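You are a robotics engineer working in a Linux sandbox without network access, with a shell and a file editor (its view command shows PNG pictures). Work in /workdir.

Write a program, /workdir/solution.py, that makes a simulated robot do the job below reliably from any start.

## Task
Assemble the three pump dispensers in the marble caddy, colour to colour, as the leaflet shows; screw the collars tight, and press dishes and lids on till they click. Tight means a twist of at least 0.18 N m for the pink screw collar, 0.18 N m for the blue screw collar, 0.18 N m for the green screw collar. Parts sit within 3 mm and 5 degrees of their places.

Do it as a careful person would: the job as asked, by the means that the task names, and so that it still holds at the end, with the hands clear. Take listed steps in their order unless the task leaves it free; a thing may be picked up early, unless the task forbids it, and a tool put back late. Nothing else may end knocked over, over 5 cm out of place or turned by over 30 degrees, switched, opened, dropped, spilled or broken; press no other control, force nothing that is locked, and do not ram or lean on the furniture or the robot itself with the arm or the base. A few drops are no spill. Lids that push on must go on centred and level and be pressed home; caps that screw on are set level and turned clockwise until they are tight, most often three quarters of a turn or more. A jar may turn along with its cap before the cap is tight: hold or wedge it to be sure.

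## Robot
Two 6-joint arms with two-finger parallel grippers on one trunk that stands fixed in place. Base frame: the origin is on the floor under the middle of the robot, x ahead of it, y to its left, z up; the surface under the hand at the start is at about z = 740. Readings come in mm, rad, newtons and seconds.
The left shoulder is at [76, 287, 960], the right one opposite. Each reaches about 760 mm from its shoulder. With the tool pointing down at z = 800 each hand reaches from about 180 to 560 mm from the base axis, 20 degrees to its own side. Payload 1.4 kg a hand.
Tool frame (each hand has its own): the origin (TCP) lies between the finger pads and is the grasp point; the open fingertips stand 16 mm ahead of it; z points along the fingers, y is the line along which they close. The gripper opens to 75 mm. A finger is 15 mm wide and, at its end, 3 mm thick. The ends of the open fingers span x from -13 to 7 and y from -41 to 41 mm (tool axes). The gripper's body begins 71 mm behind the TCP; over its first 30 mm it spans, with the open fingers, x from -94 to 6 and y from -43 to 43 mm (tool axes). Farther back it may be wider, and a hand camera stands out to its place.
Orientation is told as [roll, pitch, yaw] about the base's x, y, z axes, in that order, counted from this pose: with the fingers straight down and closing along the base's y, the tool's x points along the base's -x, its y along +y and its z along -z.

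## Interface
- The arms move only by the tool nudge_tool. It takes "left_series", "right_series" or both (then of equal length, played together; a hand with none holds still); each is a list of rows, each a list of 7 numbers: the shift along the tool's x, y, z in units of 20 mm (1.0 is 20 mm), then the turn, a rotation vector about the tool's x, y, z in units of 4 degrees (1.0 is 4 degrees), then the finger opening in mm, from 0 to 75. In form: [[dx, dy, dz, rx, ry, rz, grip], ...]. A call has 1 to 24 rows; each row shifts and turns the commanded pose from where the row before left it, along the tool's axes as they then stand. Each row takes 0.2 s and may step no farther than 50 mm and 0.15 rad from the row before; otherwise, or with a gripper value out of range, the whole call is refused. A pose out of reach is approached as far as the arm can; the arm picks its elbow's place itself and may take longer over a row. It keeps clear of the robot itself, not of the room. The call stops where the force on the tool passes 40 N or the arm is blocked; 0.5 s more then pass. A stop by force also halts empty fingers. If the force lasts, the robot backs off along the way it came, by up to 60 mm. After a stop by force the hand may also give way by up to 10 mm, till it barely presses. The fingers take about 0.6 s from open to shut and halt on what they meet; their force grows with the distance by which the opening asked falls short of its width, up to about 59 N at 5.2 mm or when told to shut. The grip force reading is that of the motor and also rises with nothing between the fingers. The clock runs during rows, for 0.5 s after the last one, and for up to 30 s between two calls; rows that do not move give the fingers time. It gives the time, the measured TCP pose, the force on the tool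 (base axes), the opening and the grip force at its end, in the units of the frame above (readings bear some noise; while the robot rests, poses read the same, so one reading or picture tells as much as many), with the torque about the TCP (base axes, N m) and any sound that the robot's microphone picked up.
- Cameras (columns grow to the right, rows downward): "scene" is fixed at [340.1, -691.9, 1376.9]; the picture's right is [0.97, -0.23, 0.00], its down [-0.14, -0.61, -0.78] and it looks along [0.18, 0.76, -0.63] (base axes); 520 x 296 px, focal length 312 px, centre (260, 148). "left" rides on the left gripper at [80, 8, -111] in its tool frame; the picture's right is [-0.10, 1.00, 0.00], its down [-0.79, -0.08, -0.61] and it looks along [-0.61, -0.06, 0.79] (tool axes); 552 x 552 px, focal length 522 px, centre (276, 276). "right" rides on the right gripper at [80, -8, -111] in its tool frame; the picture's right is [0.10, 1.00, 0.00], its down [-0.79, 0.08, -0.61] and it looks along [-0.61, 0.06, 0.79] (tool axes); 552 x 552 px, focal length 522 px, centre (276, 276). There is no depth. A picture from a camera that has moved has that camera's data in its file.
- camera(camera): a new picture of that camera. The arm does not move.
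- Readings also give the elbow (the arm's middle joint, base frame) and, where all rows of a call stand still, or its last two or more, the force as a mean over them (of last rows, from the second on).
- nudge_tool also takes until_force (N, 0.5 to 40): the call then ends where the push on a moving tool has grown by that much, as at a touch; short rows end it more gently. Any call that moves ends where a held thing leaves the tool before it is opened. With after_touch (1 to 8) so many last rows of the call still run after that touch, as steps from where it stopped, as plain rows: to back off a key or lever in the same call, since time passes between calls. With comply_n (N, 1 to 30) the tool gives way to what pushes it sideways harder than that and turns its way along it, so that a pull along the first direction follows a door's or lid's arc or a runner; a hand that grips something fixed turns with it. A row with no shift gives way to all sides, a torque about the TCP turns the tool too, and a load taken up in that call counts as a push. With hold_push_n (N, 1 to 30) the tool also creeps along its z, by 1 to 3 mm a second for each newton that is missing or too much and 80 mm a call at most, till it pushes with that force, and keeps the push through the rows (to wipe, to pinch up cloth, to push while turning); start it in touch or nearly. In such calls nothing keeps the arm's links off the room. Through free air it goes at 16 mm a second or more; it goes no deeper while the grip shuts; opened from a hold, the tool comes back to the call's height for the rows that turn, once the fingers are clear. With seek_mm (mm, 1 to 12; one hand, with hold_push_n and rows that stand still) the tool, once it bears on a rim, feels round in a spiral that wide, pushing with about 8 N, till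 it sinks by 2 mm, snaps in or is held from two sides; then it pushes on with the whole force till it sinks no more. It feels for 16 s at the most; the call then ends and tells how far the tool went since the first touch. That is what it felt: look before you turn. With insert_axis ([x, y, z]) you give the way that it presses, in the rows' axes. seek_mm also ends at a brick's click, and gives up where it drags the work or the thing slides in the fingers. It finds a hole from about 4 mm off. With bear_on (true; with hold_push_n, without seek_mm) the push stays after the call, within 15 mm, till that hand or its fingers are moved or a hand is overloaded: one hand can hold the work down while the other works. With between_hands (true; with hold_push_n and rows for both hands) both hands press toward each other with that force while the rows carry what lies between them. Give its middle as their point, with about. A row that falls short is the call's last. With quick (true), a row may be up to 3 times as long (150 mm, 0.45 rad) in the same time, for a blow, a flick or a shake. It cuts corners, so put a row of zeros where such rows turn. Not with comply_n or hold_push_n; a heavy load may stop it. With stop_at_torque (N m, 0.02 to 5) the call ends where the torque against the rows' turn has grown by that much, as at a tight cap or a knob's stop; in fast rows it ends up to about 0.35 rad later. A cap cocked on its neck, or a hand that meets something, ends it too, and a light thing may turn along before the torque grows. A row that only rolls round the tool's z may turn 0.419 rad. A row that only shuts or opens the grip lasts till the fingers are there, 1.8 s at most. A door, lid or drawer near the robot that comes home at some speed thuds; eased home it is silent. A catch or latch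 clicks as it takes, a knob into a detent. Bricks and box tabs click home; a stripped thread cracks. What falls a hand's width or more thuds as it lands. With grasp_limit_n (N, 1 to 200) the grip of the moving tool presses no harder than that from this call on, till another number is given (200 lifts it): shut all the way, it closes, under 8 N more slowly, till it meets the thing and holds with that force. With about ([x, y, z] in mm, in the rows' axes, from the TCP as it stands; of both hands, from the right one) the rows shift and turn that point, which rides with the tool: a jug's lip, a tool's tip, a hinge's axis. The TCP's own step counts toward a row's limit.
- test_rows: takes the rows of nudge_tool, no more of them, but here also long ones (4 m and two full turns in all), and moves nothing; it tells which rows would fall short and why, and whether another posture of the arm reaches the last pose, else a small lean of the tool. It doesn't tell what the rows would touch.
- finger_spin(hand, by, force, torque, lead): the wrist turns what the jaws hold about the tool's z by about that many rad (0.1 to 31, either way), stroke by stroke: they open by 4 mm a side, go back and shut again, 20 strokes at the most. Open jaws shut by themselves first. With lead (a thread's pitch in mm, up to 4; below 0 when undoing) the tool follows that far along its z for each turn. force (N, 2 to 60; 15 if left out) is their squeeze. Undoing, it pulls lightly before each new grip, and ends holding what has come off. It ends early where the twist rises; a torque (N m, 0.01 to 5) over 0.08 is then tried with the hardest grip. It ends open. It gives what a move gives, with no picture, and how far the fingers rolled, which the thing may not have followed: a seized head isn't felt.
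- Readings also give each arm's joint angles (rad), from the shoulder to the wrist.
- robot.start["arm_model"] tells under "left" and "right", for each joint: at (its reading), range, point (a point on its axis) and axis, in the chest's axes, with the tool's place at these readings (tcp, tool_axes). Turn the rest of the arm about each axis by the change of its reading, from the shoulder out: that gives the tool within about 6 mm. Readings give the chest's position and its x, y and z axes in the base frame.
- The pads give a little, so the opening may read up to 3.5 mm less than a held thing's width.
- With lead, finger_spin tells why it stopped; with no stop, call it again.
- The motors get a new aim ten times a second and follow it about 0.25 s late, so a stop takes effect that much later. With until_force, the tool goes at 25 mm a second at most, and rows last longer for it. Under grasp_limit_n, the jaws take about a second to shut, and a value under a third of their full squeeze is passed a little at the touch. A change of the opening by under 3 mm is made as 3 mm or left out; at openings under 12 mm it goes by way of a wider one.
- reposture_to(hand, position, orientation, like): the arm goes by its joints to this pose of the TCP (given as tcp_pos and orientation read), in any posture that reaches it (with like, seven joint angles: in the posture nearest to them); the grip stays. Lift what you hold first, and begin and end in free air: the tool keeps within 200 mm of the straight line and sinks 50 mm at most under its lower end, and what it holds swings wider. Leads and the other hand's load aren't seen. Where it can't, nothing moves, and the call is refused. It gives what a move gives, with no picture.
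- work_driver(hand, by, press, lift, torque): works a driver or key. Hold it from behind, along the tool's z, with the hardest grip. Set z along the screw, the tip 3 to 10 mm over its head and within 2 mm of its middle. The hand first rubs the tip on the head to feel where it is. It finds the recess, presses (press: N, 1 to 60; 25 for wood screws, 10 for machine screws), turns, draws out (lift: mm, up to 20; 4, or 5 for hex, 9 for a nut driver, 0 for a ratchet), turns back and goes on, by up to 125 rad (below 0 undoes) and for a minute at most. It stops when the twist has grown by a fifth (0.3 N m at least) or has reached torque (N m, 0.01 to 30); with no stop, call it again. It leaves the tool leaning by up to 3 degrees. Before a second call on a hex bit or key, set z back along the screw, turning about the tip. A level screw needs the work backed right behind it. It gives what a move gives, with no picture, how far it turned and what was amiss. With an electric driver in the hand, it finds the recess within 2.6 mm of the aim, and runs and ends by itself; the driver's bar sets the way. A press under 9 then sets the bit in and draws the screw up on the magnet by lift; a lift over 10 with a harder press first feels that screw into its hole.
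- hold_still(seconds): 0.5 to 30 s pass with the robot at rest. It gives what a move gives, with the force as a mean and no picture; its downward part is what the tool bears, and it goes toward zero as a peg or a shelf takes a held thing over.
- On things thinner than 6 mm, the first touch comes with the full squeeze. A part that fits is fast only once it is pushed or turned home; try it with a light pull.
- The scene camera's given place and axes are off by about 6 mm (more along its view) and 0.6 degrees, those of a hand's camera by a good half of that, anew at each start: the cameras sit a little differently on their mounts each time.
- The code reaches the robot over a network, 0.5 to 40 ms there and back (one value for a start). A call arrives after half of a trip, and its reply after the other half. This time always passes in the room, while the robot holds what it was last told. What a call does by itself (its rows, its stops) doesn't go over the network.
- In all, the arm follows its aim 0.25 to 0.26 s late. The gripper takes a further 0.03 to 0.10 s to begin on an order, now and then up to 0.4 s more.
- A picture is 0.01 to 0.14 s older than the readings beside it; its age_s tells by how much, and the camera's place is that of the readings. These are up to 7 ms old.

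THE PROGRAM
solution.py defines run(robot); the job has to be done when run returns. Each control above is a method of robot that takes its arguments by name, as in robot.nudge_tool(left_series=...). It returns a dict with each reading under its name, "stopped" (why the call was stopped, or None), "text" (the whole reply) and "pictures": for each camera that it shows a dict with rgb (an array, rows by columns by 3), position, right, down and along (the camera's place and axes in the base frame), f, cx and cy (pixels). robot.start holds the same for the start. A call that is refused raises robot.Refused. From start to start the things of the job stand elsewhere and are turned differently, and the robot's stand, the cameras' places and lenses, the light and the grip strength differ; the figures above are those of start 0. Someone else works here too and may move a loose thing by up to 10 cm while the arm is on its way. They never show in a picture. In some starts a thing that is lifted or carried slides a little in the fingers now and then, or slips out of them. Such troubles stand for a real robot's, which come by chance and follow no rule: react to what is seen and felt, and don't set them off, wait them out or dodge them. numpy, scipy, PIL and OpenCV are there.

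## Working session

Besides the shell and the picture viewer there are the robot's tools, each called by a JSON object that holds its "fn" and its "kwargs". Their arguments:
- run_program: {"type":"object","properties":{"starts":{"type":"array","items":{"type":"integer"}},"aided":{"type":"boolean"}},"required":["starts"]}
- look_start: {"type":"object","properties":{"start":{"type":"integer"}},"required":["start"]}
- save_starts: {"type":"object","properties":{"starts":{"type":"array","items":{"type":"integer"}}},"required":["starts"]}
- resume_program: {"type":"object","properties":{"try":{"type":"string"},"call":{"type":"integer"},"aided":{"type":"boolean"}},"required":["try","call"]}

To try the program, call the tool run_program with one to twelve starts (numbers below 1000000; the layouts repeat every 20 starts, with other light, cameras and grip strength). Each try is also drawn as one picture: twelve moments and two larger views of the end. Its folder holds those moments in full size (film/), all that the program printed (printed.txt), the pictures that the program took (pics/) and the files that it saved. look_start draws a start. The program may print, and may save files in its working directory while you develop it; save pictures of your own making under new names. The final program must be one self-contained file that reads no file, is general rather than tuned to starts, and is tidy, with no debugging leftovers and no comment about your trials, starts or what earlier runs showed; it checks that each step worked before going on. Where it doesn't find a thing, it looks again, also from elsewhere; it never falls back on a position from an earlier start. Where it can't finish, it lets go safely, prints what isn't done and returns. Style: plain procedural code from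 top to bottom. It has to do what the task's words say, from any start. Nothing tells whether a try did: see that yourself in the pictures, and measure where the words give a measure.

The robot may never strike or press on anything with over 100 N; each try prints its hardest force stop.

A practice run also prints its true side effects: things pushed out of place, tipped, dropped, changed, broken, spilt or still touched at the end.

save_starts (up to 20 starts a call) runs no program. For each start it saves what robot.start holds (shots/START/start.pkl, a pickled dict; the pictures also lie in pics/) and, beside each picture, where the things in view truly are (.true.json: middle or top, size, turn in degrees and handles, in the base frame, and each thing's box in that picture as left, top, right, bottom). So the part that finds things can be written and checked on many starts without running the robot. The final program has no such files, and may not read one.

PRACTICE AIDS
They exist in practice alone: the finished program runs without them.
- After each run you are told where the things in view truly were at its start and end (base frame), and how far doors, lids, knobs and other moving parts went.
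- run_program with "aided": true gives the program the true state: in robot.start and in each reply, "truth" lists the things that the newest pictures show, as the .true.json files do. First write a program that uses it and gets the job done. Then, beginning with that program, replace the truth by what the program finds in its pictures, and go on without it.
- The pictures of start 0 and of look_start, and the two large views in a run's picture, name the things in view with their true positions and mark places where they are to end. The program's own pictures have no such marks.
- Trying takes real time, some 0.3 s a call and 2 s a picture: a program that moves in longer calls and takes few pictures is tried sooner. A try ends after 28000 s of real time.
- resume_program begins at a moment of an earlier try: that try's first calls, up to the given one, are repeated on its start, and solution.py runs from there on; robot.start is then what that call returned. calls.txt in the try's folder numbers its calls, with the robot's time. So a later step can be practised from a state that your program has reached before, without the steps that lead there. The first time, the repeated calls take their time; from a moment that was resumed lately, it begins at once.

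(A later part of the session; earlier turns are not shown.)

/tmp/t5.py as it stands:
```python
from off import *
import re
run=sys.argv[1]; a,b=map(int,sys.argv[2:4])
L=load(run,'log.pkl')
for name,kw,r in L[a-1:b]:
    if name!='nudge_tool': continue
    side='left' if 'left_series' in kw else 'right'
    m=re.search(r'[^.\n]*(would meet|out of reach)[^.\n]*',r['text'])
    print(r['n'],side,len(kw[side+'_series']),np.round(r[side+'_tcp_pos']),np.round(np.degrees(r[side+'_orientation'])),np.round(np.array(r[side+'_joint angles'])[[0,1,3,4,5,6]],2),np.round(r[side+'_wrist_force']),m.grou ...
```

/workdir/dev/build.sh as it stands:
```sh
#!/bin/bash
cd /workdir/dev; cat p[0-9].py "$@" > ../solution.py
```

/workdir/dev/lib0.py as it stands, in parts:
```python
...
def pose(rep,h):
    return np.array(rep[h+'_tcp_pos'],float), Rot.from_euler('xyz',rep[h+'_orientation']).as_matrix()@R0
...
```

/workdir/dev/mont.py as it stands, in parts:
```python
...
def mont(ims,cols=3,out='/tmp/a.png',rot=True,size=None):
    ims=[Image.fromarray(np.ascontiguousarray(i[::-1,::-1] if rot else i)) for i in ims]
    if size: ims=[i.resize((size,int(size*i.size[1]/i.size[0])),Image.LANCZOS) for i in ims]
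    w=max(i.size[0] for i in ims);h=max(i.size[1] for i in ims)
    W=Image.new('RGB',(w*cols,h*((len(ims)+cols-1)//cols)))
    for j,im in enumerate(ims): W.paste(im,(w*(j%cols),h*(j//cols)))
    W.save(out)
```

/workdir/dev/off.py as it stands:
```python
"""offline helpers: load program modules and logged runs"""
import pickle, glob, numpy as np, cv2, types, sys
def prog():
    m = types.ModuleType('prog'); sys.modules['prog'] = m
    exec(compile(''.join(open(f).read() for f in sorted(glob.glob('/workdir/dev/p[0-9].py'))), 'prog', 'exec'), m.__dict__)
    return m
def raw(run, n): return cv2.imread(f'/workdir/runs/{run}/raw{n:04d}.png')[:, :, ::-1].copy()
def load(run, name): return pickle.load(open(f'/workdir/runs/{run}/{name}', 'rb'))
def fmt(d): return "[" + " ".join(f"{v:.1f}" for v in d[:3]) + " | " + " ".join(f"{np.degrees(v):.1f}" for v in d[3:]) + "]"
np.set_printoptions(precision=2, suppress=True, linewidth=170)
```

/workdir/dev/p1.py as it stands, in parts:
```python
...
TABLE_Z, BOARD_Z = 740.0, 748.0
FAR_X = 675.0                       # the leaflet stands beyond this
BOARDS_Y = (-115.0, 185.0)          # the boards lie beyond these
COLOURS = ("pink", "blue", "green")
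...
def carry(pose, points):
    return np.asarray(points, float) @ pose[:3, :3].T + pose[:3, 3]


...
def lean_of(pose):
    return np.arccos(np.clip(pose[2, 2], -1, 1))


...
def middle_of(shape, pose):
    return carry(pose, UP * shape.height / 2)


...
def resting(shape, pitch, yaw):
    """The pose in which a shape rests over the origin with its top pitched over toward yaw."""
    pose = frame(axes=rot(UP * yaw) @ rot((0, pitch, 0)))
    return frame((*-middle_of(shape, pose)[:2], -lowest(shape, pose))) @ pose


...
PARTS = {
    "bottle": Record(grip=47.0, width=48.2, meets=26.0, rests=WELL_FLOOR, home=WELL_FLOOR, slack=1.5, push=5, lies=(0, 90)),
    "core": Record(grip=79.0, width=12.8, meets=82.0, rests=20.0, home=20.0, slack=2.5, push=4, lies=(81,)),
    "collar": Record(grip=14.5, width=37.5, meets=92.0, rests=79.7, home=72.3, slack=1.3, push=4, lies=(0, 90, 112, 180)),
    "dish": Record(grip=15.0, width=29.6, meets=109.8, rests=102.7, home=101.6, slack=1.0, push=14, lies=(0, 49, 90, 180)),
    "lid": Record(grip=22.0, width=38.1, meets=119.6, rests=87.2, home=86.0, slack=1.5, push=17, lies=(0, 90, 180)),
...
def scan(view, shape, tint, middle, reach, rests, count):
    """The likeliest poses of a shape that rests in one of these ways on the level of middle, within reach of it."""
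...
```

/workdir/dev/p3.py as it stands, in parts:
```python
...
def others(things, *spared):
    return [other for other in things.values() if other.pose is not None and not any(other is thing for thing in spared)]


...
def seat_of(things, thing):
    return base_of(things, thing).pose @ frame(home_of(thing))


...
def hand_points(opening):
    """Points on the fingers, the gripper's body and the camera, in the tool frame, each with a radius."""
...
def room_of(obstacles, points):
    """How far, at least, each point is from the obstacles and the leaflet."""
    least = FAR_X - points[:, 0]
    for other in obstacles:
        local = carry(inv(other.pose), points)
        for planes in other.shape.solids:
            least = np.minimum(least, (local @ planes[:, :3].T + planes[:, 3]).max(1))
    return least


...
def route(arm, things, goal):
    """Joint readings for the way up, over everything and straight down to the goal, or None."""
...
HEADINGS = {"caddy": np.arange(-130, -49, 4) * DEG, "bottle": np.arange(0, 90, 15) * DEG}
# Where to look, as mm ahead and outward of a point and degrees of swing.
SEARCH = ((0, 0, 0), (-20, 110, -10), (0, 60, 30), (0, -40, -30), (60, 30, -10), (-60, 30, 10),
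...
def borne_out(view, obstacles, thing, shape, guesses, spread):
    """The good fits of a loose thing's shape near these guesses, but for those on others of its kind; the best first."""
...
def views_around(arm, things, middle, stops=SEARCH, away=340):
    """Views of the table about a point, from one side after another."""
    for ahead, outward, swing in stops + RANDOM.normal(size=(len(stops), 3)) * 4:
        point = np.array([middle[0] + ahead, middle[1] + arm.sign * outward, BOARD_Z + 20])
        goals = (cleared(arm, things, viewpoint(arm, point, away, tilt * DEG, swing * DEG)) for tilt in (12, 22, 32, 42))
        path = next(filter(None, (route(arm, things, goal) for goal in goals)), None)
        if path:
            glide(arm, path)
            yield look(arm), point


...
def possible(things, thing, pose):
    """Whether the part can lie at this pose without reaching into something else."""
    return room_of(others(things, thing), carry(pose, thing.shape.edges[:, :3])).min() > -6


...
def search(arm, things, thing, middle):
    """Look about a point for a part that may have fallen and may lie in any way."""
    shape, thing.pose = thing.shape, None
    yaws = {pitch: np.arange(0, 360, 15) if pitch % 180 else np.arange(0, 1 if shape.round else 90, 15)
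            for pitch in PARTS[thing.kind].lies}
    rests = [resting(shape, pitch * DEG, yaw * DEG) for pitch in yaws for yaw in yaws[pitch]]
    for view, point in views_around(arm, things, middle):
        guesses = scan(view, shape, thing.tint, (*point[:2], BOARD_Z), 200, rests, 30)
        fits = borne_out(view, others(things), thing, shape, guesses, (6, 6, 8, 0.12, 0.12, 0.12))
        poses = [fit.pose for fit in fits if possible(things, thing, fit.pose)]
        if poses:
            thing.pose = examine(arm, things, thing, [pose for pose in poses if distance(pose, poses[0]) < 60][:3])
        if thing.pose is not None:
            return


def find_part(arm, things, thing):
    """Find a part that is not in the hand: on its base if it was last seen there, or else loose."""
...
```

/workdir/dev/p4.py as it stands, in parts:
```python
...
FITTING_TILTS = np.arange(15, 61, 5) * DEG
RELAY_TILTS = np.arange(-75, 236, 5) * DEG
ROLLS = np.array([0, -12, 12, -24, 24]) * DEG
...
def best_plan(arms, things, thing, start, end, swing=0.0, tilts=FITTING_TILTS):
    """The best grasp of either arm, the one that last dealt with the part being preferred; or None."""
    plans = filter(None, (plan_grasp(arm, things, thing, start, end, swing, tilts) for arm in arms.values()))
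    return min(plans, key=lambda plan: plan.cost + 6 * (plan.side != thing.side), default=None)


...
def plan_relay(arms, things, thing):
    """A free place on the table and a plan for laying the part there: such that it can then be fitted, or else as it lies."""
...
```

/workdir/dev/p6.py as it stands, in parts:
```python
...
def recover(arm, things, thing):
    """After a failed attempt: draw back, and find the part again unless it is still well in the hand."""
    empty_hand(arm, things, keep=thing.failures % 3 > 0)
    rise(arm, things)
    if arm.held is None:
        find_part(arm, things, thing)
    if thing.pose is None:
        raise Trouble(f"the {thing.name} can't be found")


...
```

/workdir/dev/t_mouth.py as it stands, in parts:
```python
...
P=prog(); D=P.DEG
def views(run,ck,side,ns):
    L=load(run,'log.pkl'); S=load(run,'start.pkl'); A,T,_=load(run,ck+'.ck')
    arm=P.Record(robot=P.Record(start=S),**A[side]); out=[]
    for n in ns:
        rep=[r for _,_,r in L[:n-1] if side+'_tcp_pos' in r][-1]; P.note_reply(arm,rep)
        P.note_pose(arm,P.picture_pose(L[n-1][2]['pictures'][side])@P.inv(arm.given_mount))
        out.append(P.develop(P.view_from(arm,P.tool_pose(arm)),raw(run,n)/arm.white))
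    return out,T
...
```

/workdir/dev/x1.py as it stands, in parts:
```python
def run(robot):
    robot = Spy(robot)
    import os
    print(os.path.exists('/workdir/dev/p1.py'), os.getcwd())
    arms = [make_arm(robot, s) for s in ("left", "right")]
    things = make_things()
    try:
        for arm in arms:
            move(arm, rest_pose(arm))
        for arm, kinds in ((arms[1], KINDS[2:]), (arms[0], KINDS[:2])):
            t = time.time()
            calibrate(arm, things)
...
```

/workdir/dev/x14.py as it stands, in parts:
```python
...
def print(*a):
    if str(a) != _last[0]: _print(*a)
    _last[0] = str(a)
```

{"fn": "run_program", "kwargs": {"starts": [109,110,111,112,113,114], "aided": true}}

```text
start 109: the program ran to its end; ended at 2029 s after 946 calls; force stops 0; side effects: none; picture: runs/030_start109/film.png
truly, at the start (base frame, mm): marble dispenser caddy middle [483.0, 40.0, 753.0], turned -90.0 degrees; pink square bottle middle [488.0, 351.0, 789.0], turned -78.0 degrees; pink pump core middle [396.0, 255.0, 795.0], turned -78.0 degrees; blue square bottle middle [504.0, 278.0, 789.0], turned -78.0 degrees; blue pump core middle [365.0, 401.0, 795.0], turned -78.0 degrees; green square bottle middle [472.0, 425.0, 789.0], turned -78.0 degrees; green pump core middle [380.0, 328.0, 795.0], turned -78.0 degrees; pink screw collar middle [350.0, -167.0, 758.0], turned -93.0 degrees; steel pump dish middle [428.0, -172.0, 757.0], turned -93.0 degrees; pink dust lid middle [497.0, -326.0, 767.0], turned -93.0 degrees; blue screw collar middle [346.0, -242.0, 758.0], turned -93.0 degrees; steel pump dish middle [424.0, -247.0, 757.0], turned -93.0 degrees; blue dust lid middle [506.0, -176.0, 767.0], turned -93.0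 degrees; green screw collar middle [342.0, -317.0, 758.0], turned -93.0 degrees; steel pump dish middle [419.0, -322.0, 757.0], turned -93.0 degrees; green dust lid middle [502.0, -251.0, 767.0], turned -93.0 degrees
truly, at the end (base frame, mm): marble dispenser caddy middle [483.0, 40.0, 753.0], turned -90.0 degrees; pink square bottle middle [487.0, 108.0, 789.0], turned -90.0 degrees; blue square bottle middle [487.0, 40.0, 789.0], turned -90.0 degrees; green square bottle middle [487.0, -28.0, 789.0], turned -90.0 degrees; green pump core middle [357.0, 262.0, 771.0], turned -83.0 degrees; blue screw collar middle [487.0, 40.0, 831.0], turned -77.0 degrees; blue dust lid middle [487.0, 40.0, 854.0], turned -71.0 degrees; green screw collar middle [342.0, -317.0, 758.0], turned -93.0 degrees; steel pump dish middle [419.0, -322.0, 757.0], turned -93.0 degrees; green dust lid middle [502.0, -251.0, 767.0], turned -93.0 degrees; left pump dispenser parts board middle [438.0, 341.0, 762.0], turned -78.0 degrees; right pump dispenser parts board middle [424.0, -247.0, 744.0], turned -93.0 degrees
dropped green bottle u=0.0
dropped green core u=0.3
the green core can't be found
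the green core is not where it was
the green core can't be found
dropped blue collar u=0.3
Not fitted: green core, green collar, green dish, green lid
cpu 459 calls 946

start 110: the program ran to its end; ended at 3017 s after 1073 calls; force stops 0; side effects: none; picture: runs/030_start110/film.png
truly, at the start (base frame, mm): marble dispenser caddy middle [483.0, 40.0, 753.0], turned -90.0 degrees; pink square bottle middle [500.0, 366.0, 789.0], turned -99.0 degrees; pink pump core middle [380.0, 310.0, 795.0], turned -99.0 degrees; blue square bottle middle [488.0, 292.0, 789.0], turned -99.0 degrees; blue pump core middle [404.0, 458.0, 795.0], turned -99.0 degrees; green square bottle middle [513.0, 440.0, 789.0], turned -99.0 degrees; green pump core middle [392.0, 384.0, 795.0], turned -99.0 degrees; pink screw collar middle [368.0, -169.0, 758.0], turned -90.0 degrees; steel pump dish middle [446.0, -169.0, 757.0], turned -90.0 degrees; pink dust lid middle [523.0, -320.0, 767.0], turned -90.0 degrees; blue screw collar middle [368.0, -244.0, 758.0], turned -90.0 degrees; steel pump dish middle [446.0, -244.0, 757.0], turned -90.0 degrees; blue dust lid middle [524.0, -170.0, 767.0], turned -90.0 degrees; green screw collar middle [367.0, -319.0, 758.0], turned -90.0 degrees; steel pump dish middle [445.0, -319.0, 757.0], turned -90.0 degrees; green dust lid middle [524.0, -245.0, 767.0], turned -90.0 degrees
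truly, at the end (base frame, mm): marble dispenser caddy middle [483.0, 40.0, 753.0], turned -90.0 degrees; pink square bottle middle [487.0, 108.0, 789.0], turned 90.0 degrees; pink pump core middle [487.0, 108.0, 813.0], turned -133.0 degrees; blue square bottle middle [487.0, 40.0, 789.0], turned -90.0 degrees; blue pump core middle [487.0, 40.0, 813.0], turned -157.0 degrees; green square bottle middle [487.0, -28.0, 789.0], turned -90.0 degrees; green pump core middle [487.0, -28.0, 813.0], turned -137.0 degrees; pink screw collar middle [487.0, 108.0, 831.0], turned -6.0 degrees; pink dust lid middle [523.0, -320.0, 767.0], turned -90.0 degrees; blue screw collar middle [487.0, 40.0, 831.0], turned 2.0 degrees; blue dust lid middle [487.0, 40.0, 854.0], turned -68.0 degrees; green screw collar middle [487.0, -28.0, 831.0], turned -96.0 degrees; steel pump dish middle [730.0, 31.0, 755.0], turned 82.0 degrees; green dust lid middle [487.0, -28.0, 854.0], turned -62.0 degrees; left pump dispenser parts board middle [450.0, 375.0, 762.0], turned -99.0 degrees; right pump dispenser parts board middle [446.0, -244.0, 744.0], turned -90.0 degrees
dropped pink bottle u=0.3
dropped green core u=0.3
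dropped green collar u=0.0
dropped pink dish u=0.1
the pink dish can't be found
dropped green lid u=0.1
Not fitted: pink dish, pink lid
cpu 1235 calls 1073

start 111: the program ran to its end; ended at 1690 s after 881 calls; force stops 0; side effects: none; picture: runs/030_start111/film.png
truly, at the start (base frame, mm): marble dispenser caddy middle [483.0, 40.0, 753.0], turned -90.0 degrees; pink square bottle middle [492.0, 354.0, 789.0], turned -91.0 degrees; pink pump core middle [381.0, 281.0, 795.0], turned -91.0 degrees; blue square bottle middle [491.0, 280.0, 789.0], turned -91.0 degrees; blue pump core middle [383.0, 431.0, 795.0], turned -91.0 degrees; green square bottle middle [493.0, 429.0, 789.0], turned -91.0 degrees; green pump core middle [382.0, 356.0, 795.0], turned -91.0 degrees; pink screw collar middle [365.0, -177.0, 758.0], turned -90.0 degrees; steel pump dish middle [443.0, -177.0, 757.0], turned -90.0 degrees; pink dust lid middle [521.0, -327.0, 767.0], turned -90.0 degrees; blue screw collar middle [365.0, -252.0, 758.0], turned -90.0 degrees; steel pump dish middle [443.0, -252.0, 757.0], turned -90.0 degrees; blue dust lid middle [521.0, -177.0, 767.0], turned -90.0 degrees; green screw collar middle [365.0, -327.0, 758.0], turned -90.0 degrees; steel pump dish middle [443.0, -327.0, 757.0], turned -90.0 degrees; green dust lid middle [521.0, -252.0, 767.0], turned -90.0 degrees
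truly, at the end (base frame, mm): marble dispenser caddy middle [483.0, 40.0, 753.0], turned -90.0 degrees; pink square bottle middle [487.0, 108.0, 789.0], turned -90.0 degrees; pink pump core middle [486.0, 109.0, 813.0], turned -111.0 degrees; blue square bottle middle [487.0, 40.0, 789.0], turned -90.0 degrees; blue pump core middle [487.0, 40.0, 813.0], turned -137.0 degrees; green square bottle middle [487.0, -28.0, 789.0], turned -90.0 degrees; green pump core middle [486.0, -28.0, 813.0], turned 90.0 degrees; pink dust lid middle [487.0, 109.0, 854.0], turned -43.0 degrees; blue dust lid middle [487.0, 40.0, 854.0], turned -67.0 degrees; green dust lid middle [487.0, -28.0, 854.0], turned -131.0 degrees; left pump dispenser parts board middle [441.0, 355.0, 762.0], turned -91.0 degrees; right pump dispenser parts board middle [443.0, -252.0, 744.0], turned -90.0 degrees
dropped green bottle u=0.0
dropped green core u=0.0
dropped pink collar u=0.0
dropped pink dish u=0.0
dropped green lid u=0.3
All three dispensers are assembled.
cpu 285 calls 881

start 112: the program ran to its end; ended at 2459 s after 1004 calls; force stops 0; side effects: none; picture: runs/030_start112/film.png
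truly, at the start (base frame, mm): marble dispenser caddy middle [483.0, 40.0, 753.0], turned -90.0 degrees; pink square bottle middle [507.0, 336.0, 789.0], turned -99.0 degrees; pink pump core middle [386.0, 280.0, 795.0], turned -99.0 degrees; blue square bottle middle [495.0, 262.0, 789.0], turned -99.0 degrees; blue pump core middle [411.0, 428.0, 795.0], turned -99.0 degrees; green square bottle middle [519.0, 410.0, 789.0], turned -99.0 degrees; green pump core middle [398.0, 354.0, 795.0], turned -99.0 degrees; pink screw collar middle [323.0, -180.0, 758.0], turned -86.0 degrees; steel pump dish middle [401.0, -175.0, 757.0], turned -86.0 degrees; pink dust lid middle [488.0, -320.0, 767.0], turned -86.0 degrees; blue screw collar middle [328.0, -254.0, 758.0], turned -86.0 degrees; steel pump dish middle [406.0, -250.0, 757.0], turned -86.0 degrees; blue dust lid middle [479.0, -170.0, 767.0], turned -86.0 degrees; green screw collar middle [333.0, -329.0, 758.0], turned -86.0 degrees; steel pump dish middle [410.0, -324.0, 757.0], turned -86.0 degrees; green dust lid middle [484.0, -245.0, 767.0], turned -86.0 degrees
truly, at the end (base frame, mm): marble dispenser caddy middle [483.0, 40.0, 753.0], turned -90.0 degrees; pink square bottle middle [487.0, 108.0, 789.0], turned 0.0 degrees; blue square bottle middle [487.0, 40.0, 789.0], turned -90.0 degrees; blue pump core middle [487.0, 40.0, 813.0], turned -156.0 degrees; green square bottle middle [487.0, -28.0, 789.0], turned -90.0 degrees; steel pump dish middle [548.0, -66.0, 749.0], turned -2.0 degrees; pink dust lid middle [487.0, 108.0, 854.0], turned -40.0 degrees; blue screw collar middle [487.0, 40.0, 831.0], turned 6.0 degrees; blue dust lid middle [487.0, -173.0, 767.0], turned -95.0 degrees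; green screw collar middle [487.0, -28.0, 831.0], turned -59.0 degrees; green dust lid middle [487.0, -28.0, 854.0], turned -53.0 degrees; left pump dispenser parts board middle [456.0, 344.0, 762.0], turned -99.0 degrees; right pump dispenser parts board middle [406.0, -250.0, 744.0], turned -86.0 degrees
the pink bottle is not where it was
dropped pink bottle u=0.0
the fingers missed the pink bottle
dropped green core u=0.0
dropped blue collar u=0.0
dropped blue dish u=0.1
the blue dish is not where it was
there is no way to take the blue dish to its place
dropped green lid u=0.3
Not fitted: blue dish, blue lid
cpu 925 calls 1004

start 113: the program ran to its end; ended at 3100 s after 1104 calls; force stops 0; side effects: pump core blue on the floor; pump dish1 on the floor; picture: runs/030_start113/film.png
truly, at the start (base frame, mm): marble dispenser caddy middle [483.0, 40.0, 753.0], turned -90.0 degrees; pink square bottle middle [505.0, 389.0, 789.0], turned -89.0 degrees; pink pump core middle [397.0, 312.0, 795.0], turned -89.0 degrees; blue square bottle middle [507.0, 314.0, 789.0], turned -89.0 degrees; blue pump core middle [394.0, 462.0, 795.0], turned -89.0 degrees; green square bottle middle [503.0, 464.0, 789.0], turned -89.0 degrees; green pump core middle [395.0, 387.0, 795.0], turned -89.0 degrees; pink screw collar middle [359.0, -167.0, 758.0], turned -91.0 degrees; steel pump dish middle [437.0, -169.0, 757.0], turned -91.0 degrees; pink dust lid middle [513.0, -320.0, 767.0], turned -91.0 degrees; blue screw collar middle [358.0, -242.0, 758.0], turned -91.0 degrees; steel pump dish middle [436.0, -244.0, 757.0], turned -91.0 degrees; blue dust lid middle [515.0, -170.0, 767.0], turned -91.0 degrees; green screw collar middle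 [357.0, -317.0, 758.0], turned -91.0 degrees; steel pump dish middle [435.0, -319.0, 757.0], turned -91.0 degrees; green dust lid middle [514.0, -245.0, 767.0], turned -91.0 degrees
truly, at the end (base frame, mm): marble dispenser caddy middle [483.0, 40.0, 753.0], turned -90.0 degrees; pink square bottle middle [487.0, 108.0, 789.0], turned -90.0 degrees; blue square bottle middle [487.0, 40.0, 789.0], turned -90.0 degrees; green square bottle middle [487.0, -28.0, 789.0], turned -90.0 degrees; steel pump dish middle [437.0, -164.0, 759.0], turned -107.0 degrees; pink dust lid middle [487.0, 108.0, 854.0], turned 88.0 degrees; blue screw collar middle [354.0, -241.0, 758.0], turned -90.0 degrees; blue dust lid middle [519.0, -170.0, 767.0], turned -91.0 degrees; green screw collar middle [487.0, -28.0, 831.0], turned -65.0 degrees; green dust lid middle [514.0, -245.0, 767.0], turned -91.0 degrees; left pump dispenser parts board middle [454.0, 387.0, 762.0], turned -89.0 degrees; right pump dispenser parts board middle [436.0, -244.0, 744.0], turned -91.0 degrees
dropped green bottle u=0.1
dropped blue core u=0.0
the blue core can't be found
the left hand did not get through (stopped in row 8 (left hand): the arm was blocked (forearm on something outside); the commanded pose is now the measured one)
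the left hand did not get through (stopped in row 7 (left hand): the arm was blocked (forearm on something outside); the commanded pose is now the measured one)
the left hand did not get through (stopped in row 8 (left hand): the arm was blocked (forearm on something outside); the commanded pose is now the measured one)
dropped pink collar u=0.1
dropped green dish u=0.0
the green dish can't be found
dropped pink lid u=0.3
Not fitted: blue core, blue collar, blue dish, green dish, blue lid, green lid
cpu 1267 calls 1104

start 114: the program ran to its end; ended at 1933 s after 956 calls; force stops 0; side effects: none; picture: runs/030_start114/film.png
truly, at the start (base frame, mm): marble dispenser caddy middle [483.0, 40.0, 753.0], turned -90.0 degrees; pink square bottle middle [503.0, 386.0, 789.0], turned -80.0 degrees; pink pump core middle [408.0, 292.0, 795.0], turned -80.0 degrees; blue square bottle middle [517.0, 312.0, 789.0], turned -80.0 degrees; blue pump core middle [381.0, 440.0, 795.0], turned -80.0 degrees; green square bottle middle [490.0, 459.0, 789.0], turned -80.0 degrees; green pump core middle [395.0, 366.0, 795.0], turned -80.0 degrees; pink screw collar middle [367.0, -173.0, 758.0], turned -91.0 degrees; steel pump dish middle [445.0, -175.0, 757.0], turned -91.0 degrees; pink dust lid middle [520.0, -327.0, 767.0], turned -91.0 degrees; blue screw collar middle [366.0, -248.0, 758.0], turned -91.0 degrees; steel pump dish middle [444.0, -250.0, 757.0], turned -91.0 degrees; blue dust lid middle [523.0, -177.0, 767.0], turned -91.0 degrees; green screw collar middle [364.0, -323.0, 758.0], turned -91.0 degrees; steel pump dish middle [442.0, -325.0, 757.0], turned -91.0 degrees; green dust lid middle [522.0, -252.0, 767.0], turned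 -91.0 degrees
truly, at the end (base frame, mm): marble dispenser caddy middle [483.0, 40.0, 753.0], turned -90.0 degrees; pink square bottle middle [487.0, 108.0, 789.0], turned -90.0 degrees; pink pump core middle [487.0, 108.0, 813.0], turned -113.0 degrees; blue square bottle middle [487.0, 40.0, 789.0], turned -90.0 degrees; green square bottle middle [487.0, -28.0, 789.0], turned -90.0 degrees; pink screw collar middle [487.0, 108.0, 831.0], turned -173.0 degrees; steel pump dish middle [445.0, -175.0, 757.0], turned -91.0 degrees; pink dust lid middle [487.0, 108.0, 854.0], turned -43.0 degrees; blue screw collar middle [366.0, -248.0, 758.0], turned -91.0 degrees; blue dust lid middle [523.0, -177.0, 767.0], turned -91.0 degrees; green screw collar middle [487.0, -28.0, 831.0], turned -65.0 degrees; green dust lid middle [487.0, -28.0, 854.0], turned -64.0 degrees; left pump dispenser parts board middle [453.0, 377.0, 762.0], turned -80.0 degrees; right pump dispenser parts board middle [444.0, -250.0, 744.0], turned -91.0 degrees
dropped pink bottle u=0.3
dropped blue core u=0.0
the blue core can't be found
the left hand did not get through (stopped in row 8 (left hand): the arm was blocked; the commanded pose is now the measured one)
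the left hand did not get through (stopped in row 21 (left hand): the arm was blocked; the commanded pose is now the measured one)
the left hand did not get through (stopped in row 19 (left hand): the arm was blocked; the commanded pose is now the measured one)
the left hand did not get through (held back)
the blue core can't be found
dropped pink collar u=0.1
dropped pink dish u=0.0
Not fitted: blue core, blue collar, blue dish, blue lid
cpu 348 calls 956
```

```bash
cd /workdir; for s in 113 114; do echo == $s; grep -B2 -E "^  !.*blocked" runs/030_start$s/trace.txt | cut -c1-130; for n in $(grep -E "^  !.*blocked" runs/030_start$s/trace.txt | sed -E 's/^  !([0-9]+).*/\1/'); do ./py /tmp/t5.py 030_start$s $n $n; done; done; grep -E "DROP|FOUND" runs/030_start114/trace.txt | sed -E "s/\.0//g" | cut -c1-150 | head -12
```

```text
== 113
     spot blue core None 0.6s
 #448 t=842 tool [203.46 497.46 950.51] open 25.7
  !449 stopped in row 8 (left hand): the arm was blocked (forearm on something outside); the commanded pose is now the measured on
--
     spot blue core None 0.3s
 #472 t=885 tool [270.3  491.54 947.15] open 25.7
  !473 stopped in row 7 (left hand): the arm was blocked (forearm on something outside); the commanded pose is now the measured on
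--
     spot blue core None 0.5s
 #496 t=928 tool [190.06 512.45 949.38] open 25.7
  !497 stopped in row 8 (left hand): the arm was blocked (forearm on something outside); the commanded pose is now the measured on
449 left 10 [198. 538. 959.] [ 2. -7. 56.] [-1.02  0.07  1.82  1.12  1.59 -0.05] [ 0.  0. -1.] 
473 left 9 [268. 558. 952.] [  2. -12.  45.] [-0.88  0.19  1.71  1.02  1.58 -0.08] [1. 1. 1.] 
497 left 10 [172. 528. 967.] [ 1. -4. 56.] [-1.08  0.04  1.83  1.21  1.59 -0.11] [ 1. -0.  2.] 
== 114
     spot blue core None 0.3s
 #450 t=945 tool [399.58 479.2  948.16] open 25.5
  !451 stopped in row 8 (left hand): the arm was blocked; the commanded pose is now the measured one None
--
 #472 t=984 tool [284.56 203.45 945.46] open 25.5
     spot blue core None 0.4s
  !473 stopped in row 21 (left hand): the arm was blocked; the commanded pose is now the measured one None
--
 #494 t=1024 tool [287.49 202.88 945.93] open 25.5
     spot blue core None 0.4s
  !495 stopped in row 19 (left hand): the arm was blocked; the commanded pose is now the measured one None
451 left 10 [396. 563. 947.] [  1. -10.  37.] [-0.66  0.64  1.1   1.23  1.58 -0.02] [-0. -0.  0.] 
473 left 24 [271. 551. 949.] [  1. -10.  55.] [-0.87  0.22  1.69  1.05  1.6   0.08] [-0.  1.  0.] 
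495 left 20 [355. 560. 947.] [  1. -10.  45.] [-0.72  0.48  1.34  1.14  1.6   0.06] [ 0. -0.  0.] 
DROP pink bottle 0.3 -2 [485.57 299.11 914.98]
FOUND pink bottle ([489, 300, 790], 1, '') truth [([498, 303, 789], -74, 0)] 10s 8 calls
DROP blue core 0 -12 [3669 437.31 964.27]
FOUND blue core None truth [([335, 406, 766], 10, 121)] 37s 52 calls
FOUND blue core None truth [([335, 406, 766], 10, 121)] 43s 64 calls
FOUND blue core None truth [([335, 406, 766], 10, 121)] 26s 48 calls
FOUND blue core None truth [([335, 406, 766], 10, 121)] 28s 56 calls
FOUND blue core None truth [([335, 406, 766], 10, 121)] 22s 29 calls
DROP pink collar 0.1 -14 [ 355.26 -163.31  9034]
FOUND pink collar ([383, -205, 770], 89, '') truth [([395, -199, 767], -141, 90)] 7s 9 calls
DROP pink dish 0 -3 [ 423.37 -332.54  902.79]
FOUND pink dish ([431, -334, 758], 5, '') truth [([442, -328, 757], -92, 0)] 12s 8 calls
```

View /workdir/start0/pics/000_scene.png

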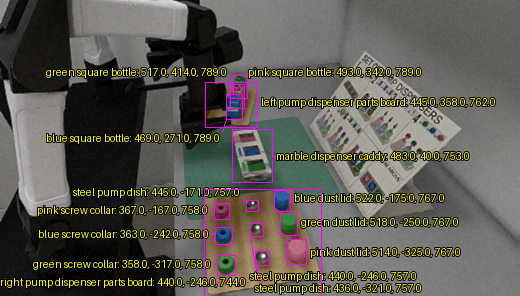

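```bash
cd /workdir; ./py - <<'E'
def sub(p,a,b):
    s=open(p).read(); assert s.count(a)==1,(p,a,s.count(a)); open(p,'w').write(s.replace(a,b))
sub('dev/p1.py','''FAR_X = 675.0                       # the leaflet stands beyond this
''','''FAR_X, SIDE_Y = 675.0, 625.0        # the leaflet and the side wall stand beyond these
''')
sub('dev/p3.py','''from the obstacles and the leaflet."""
    least = FAR_X - points[:, 0]
''','''from the obstacles, the leaflet and the wall."""
    least = np.minimum(FAR_X - points[:, 0], SIDE_Y - np.abs(points[:, 1]))
''')
sub('dev/p3.py','''        path = next(filter(None, (route(arm, things, goal) for goal in goals)), None)
        if path:
''','''        goals = (goal for goal in goals if room_of([], carry(goal, hand_points(75)[:, :3])).min() > 50)
        path = next(filter(None, (route(arm, things, goal) for goal in goals)), None)
        if path:
''')
sub('dev/p3.py','''            for pitch in PARTS[thing.kind].lies}''','''            for pitch in PARTS[thing.kind].lies + LEANS.get(thing.kind, ())}''')
sub('dev/p3.py','''# Where to look,''','''LEANS = {"core": (40, 60, 102, 122)}        # degrees from upright at which it may come to lean on its rail
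# Where to look,''')
E
sed -n '/DROP blue core/,/FOUND/p' runs/030_start114/trace.txt | grep "#" | cut -c1-50 | tr '\n' ' ' | cut -c1-1500; echo; sed -n '/DROP green core/,/FOUND/p' runs/030_start109/trace.txt | grep -E "#|FOUND" | cut -c1-90 | tail -14;  grep -E "FOUND green core" runs/030_start109/trace.txt | cut -c1-120
```

```text
 #183 t=348 tool [294.67 396.81 953.15] open 25.9  #185 t=350 tool [277.74 492.72 944.99] open 25.9  #187 t=355 tool [347.03 417.17 950.36] open 25.9  #189 t=359 tool [287.43 409.29 946.69] open 25.9  #191 t=362 tool [354.55 436.98 950.37] open 25.9  #193 t=365 tool [254.33 397.61 947.13] open 25.9  #195 t=369 tool [289.48 288.09 946.99] open 25.9  #197 t=372 tool [390.84 304.93 950.34] open 25.9  #199 t=375 tool [397.36 518.83 950.7 ] open 25.9  #201 t=379 tool [289.47 201.12 943.71] open 25.9  #203 t=383 tool [299.51 384.49 949.51] open 25.9  #205 t=392 tool [289.69 421.08 892.95] open 25.9  #207 t=397 tool [277.25 380.97 886.54] open 25.9  #209 t=402 tool [314.43 353.21 889.63] open 25.9  #211 t=407 tool [280.07 506.33 947.76] open 25.9  #213 t=412 tool [342.57 411.1  948.04] open 25.9  #215 t=418 tool [289.06 417.86 947.99] open 25.9  #217 t=426 tool [337.36 446.75 949.48] open 25.9  #219 t=430 tool [259.92 400.52 947.25] open 25.9  #221 t=438 tool [283.63 307.31 949.02] open 25.9  #223 t=448 tool [261.33 408.11 889.72] open 25.9  #225 t=452 tool [279.03 374.13 888.28] open 25.9  #227 t=457 tool [308.87 353.22 889.27] open 25.9  #229 t=460 tool [392.93 310.37 947.26] open 25.9  #231 t=464 tool [407.31 508.7  950.64] open 25.9  #233 t=468 tool [289.45 223.15 945.03] open 25.9 

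 #206 t=416 tool [385.24 326.34 948.36] open 25.8
 #208 t=420 tool [262.68 284.12 947.72] open 25.8
 #210 t=432 tool [310.87 306.06 886.69] open 25.8
 #212 t=437 tool [283.21 254.56 883.37] open 25.8
 #214 t=441 tool [300.58 217.9  884.22] open 25.8
 #216 t=445 tool [327.88 186.34 947.43] open 25.8
 #218 t=451 tool [236.4  249.27 948.36] open 25.8
 #220 t=461 tool [308.34 308.84 886.68] open 25.8
 #222 t=466 tool [291.21 251.56 882.69] open 25.8
 #224 t=470 tool [301.6  230.32 883.69] open 25.8
 #226 t=473 tool [406.64 183.8  948.83] open 25.8
 #228 t=483 tool [424.87 375.35 946.47] open 25.8
 #230 t=487 tool [335.97  76.24 947.64] open 25.8
FOUND green core None truth [([357.0, 263.0, 771.0], -84.0, 130)] 65s 76 calls
FOUND green core None truth [([357.0, 263.0, 771.0], -84.0, 130)] 65s 76 calls
FOUND green core None truth [([357.0, 263.0, 771.0], -84.0, 130)] 57s 62 calls
FOUND green core None truth [([357.0, 263.0, 771.0], -84.0, 130)] 36s 50 calls
FOUND green core None truth [([357.0, 263.0, 771.0], -84.0, 130)] 60s 68 calls
FOUND green core ([312.0, 289.0, 795.0], 0, '') truth [([357.0, 262.0, 771.0], -83.0, 130)] 3s 16 calls
FOUND green core None truth [([357.0, 262.0, 771.0], -83.0, 130)] 28s 29 calls
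FOUND green core None truth [([357.0, 262.0, 771.0], -83.0, 130)] 4s 10 calls
FOUND green core None truth [([357.0, 262.0, 771.0], -83.0, 130)] 17s 22 calls
FOUND green core None truth [([357.0, 262.0, 771.0], -83.0, 130)] 14s 27 calls
```

```bash
cd /workdir; cat > /tmp/m.py <<'E'
import sys; from mont import mont; from PIL import Image; import numpy as np
ims=[]
for a in sys.argv[1:]:
    run,n=a.split(':'); ims.append(np.array(Image.fromarray(np.array(Image.open(f'/workdir/runs/{run}/raw{int(n):04d}.png'))[:415][::-1,::-1]).resize((1104,830),Image.BICUBIC)))
mont(ims,cols=2,rot=False,size=560)
E
./py /tmp/m.py 030_start114:203 030_start114:207 030_start109:208 030_start109:212
```

```text
(no output)
```

View /tmp/a.png

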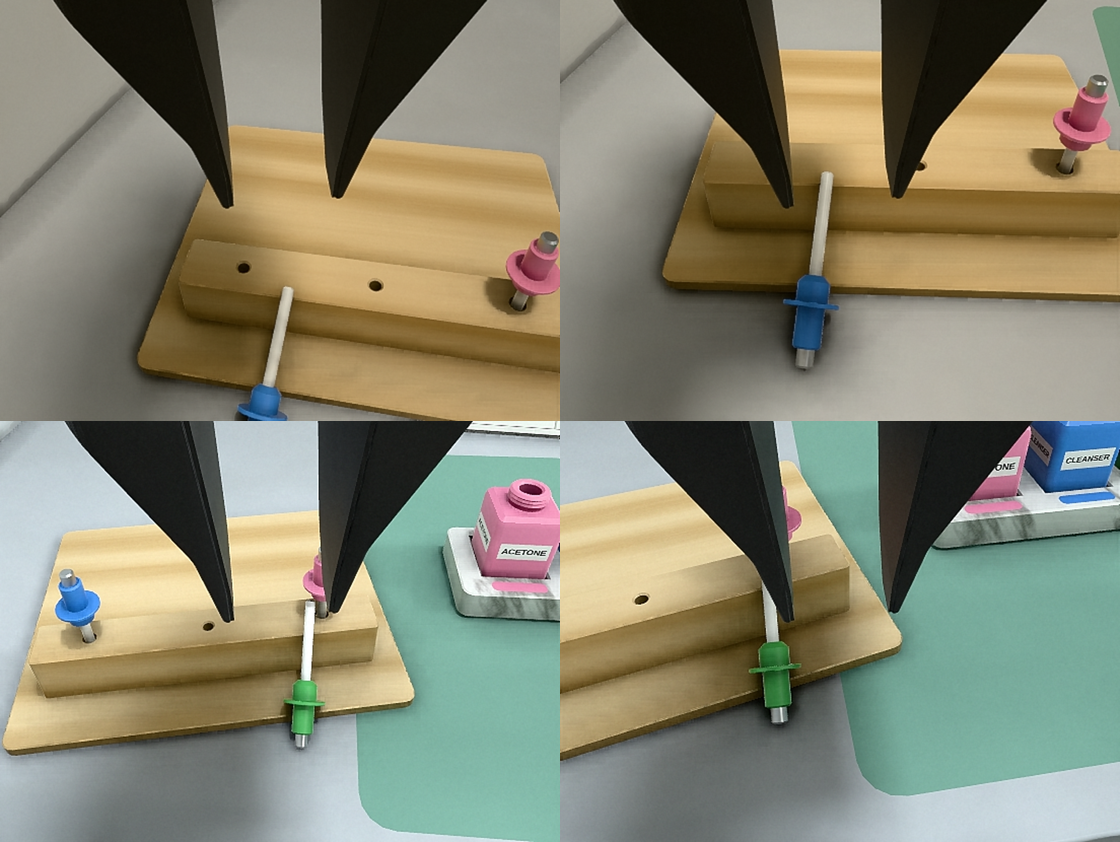

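```bash
cd /workdir; ./py - <<'E'
def sub(p,a,b):
    s=open(p).read(); assert s.count(a)==1,(p,a,s.count(a)); open(p,'w').write(s.replace(a,b))
sub('dev/p6.py','''    if arm.held is None:
        find_part(arm, things, thing)
''','''    if arm.held is None:
        arm.grip = 75.0
        find_part(arm, things, thing)
''')
sub('dev/p3.py','(40, 60, 102, 122)','(40, 60, 104, 126)')
E
cat > /tmp/t8.py <<'E'
from t_mouth import *
import time
run,ck,colour=sys.argv[1:4]; ns=list(map(int,sys.argv[4:]))
V,T=views(run,ck,'left',ns); t=T['core',colour]; t.pose=None; shape=t.shape
rests=[P.resting(shape,p*D,y*D) for p in P.PARTS['core'].lies+P.LEANS['core'] for y in range(0,360,15)]
for v in V:
    t0=time.time(); eye=v.pose[:3,3]; d=v.pose[:3,2]; pt=eye+d*(768-eye[2])/d[2]
    g=P.scan(v,shape,t.tint,(*pt[:2],748),200,rests,30)
    fits=P.borne_out(v,P.others(T),t,shape,g,(6,6,8,.12,.12,.12))
    print([(P.middle_of(shape,f.pose).round().tolist(),round(P.lean_of(f.pose)/D),round(float(f.quality),2),bool(P.possible(T,t,f.pose))) for f in fits[:3]],f'{time.time()-t0:.0f}s')
    if fits: t.pose=fits[0].pose; best=t.pose; t.pose=None
t.pose=best
S=load(run,'start.pkl'); A,_,_=load(run,ck+'.ck'); arms={s:P.Record(robot=P.Record(start=S),**A[s]) for s in A}
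t0=time.time()
for _ in range(3):
    p=P.best_plan(arms,T,t,t.pose,P.seat_of(T,t))
    if p: print('FIT',p.side,p.tilt/D,p.pick_yaw/D); break
    place,p=P.plan_relay(arms,T,t); t.pose=place; print('relay',p.side,p.tilt/D,p.pick_yaw/D,p.place_yaw/D,place[:3,3],time.time()-t0)
E
./py /tmp/t8.py 030_start114 core_blue blue 203 205 207 2>&1 | tail -7 & ./py /tmp/t8.py 030_start109 core_green green 208 210 212 2>&1 | tail -7; wait
```

```text
[([326.0, 404.0, 766.0], 120, 0.89, True), ([321.0, 403.0, 774.0], 120, 0.82, True), ([320.0, 402.0, 776.0], 122, 0.8, True)] 7s
Traceback (most recent call last):
  File "/tmp/t8.py", line 18, in <module>
    place,p=P.plan_relay(arms,T,t); t.pose=place; print('relay',p.side,p.tilt/D,p.pick_yaw/D,p.place_yaw/D,place[:3,3],time.time()-t0)
            ~~~~~~~~~~~~^^^^^^^^^^
  File "prog", line 1186, in plan_relay
prog.Trouble: there is no way to take the blue core to its place
[([358.0, 278.0, 781.0], 127, 0.91, True), ([360.0, 278.0, 778.0], 128, 0.85, True), ([360.0, 278.0, 778.0], 128, 0.84, True)] 8s
Traceback (most recent call last):
  File "/tmp/t8.py", line 18, in <module>
    place,p=P.plan_relay(arms,T,t); t.pose=place; print('relay',p.side,p.tilt/D,p.pick_yaw/D,p.place_yaw/D,place[:3,3],time.time()-t0)
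            ~~~~~~~~~~~~^^^^^^^^^^
  File "prog", line 1186, in plan_relay
prog.Trouble: there is no way to take the green core to its place
```

```bash
cd /workdir; sed -i 's/RELAY_TILTS = np.arange(-75, 236, 5) \* DEG/RELAY_TILTS = np.arange(-120, 236, 5) * DEG/' dev/p4.py; ./py /tmp/t8.py 030_start114 core_blue blue 207 2>&1 | tail -4 & ./py /tmp/t8.py 030_start109 core_green green 212 2>&1 | tail -4; wait
```

```text
[([326.0, 404.0, 767.0], 120, 0.91, True), ([326.0, 404.0, 766.0], 120, 0.89, True), ([321.0, 403.0, 774.0], 120, 0.82, True)] 8s
relay left -105.0 4.554559214997242 -135.0 [303.64 -31.36 742.95] 5.661513328552246
FIT left 59.99999999999999 44.999999999999986
[([358.0, 278.0, 781.0], 127, 0.91, True), ([360.0, 278.0, 778.0], 128, 0.86, True), ([360.0, 278.0, 778.0], 128, 0.84, True)] 8s
relay left -105.0 -1.844799590522468 45.0 [401.36  91.36 742.95] 21.534718990325928
FIT left 55.0 -135.0
```

```bash
cd /workdir; dev/build.sh harness.py; ./py -c "import ast;ast.parse(open('solution.py').read())"; rm -rf runs/02[0-5]_start* runs/01*_start*; mkdir -p dev/old/v6; cp dev/p?.py dev/old/v6/
```

```text
(no output)
```

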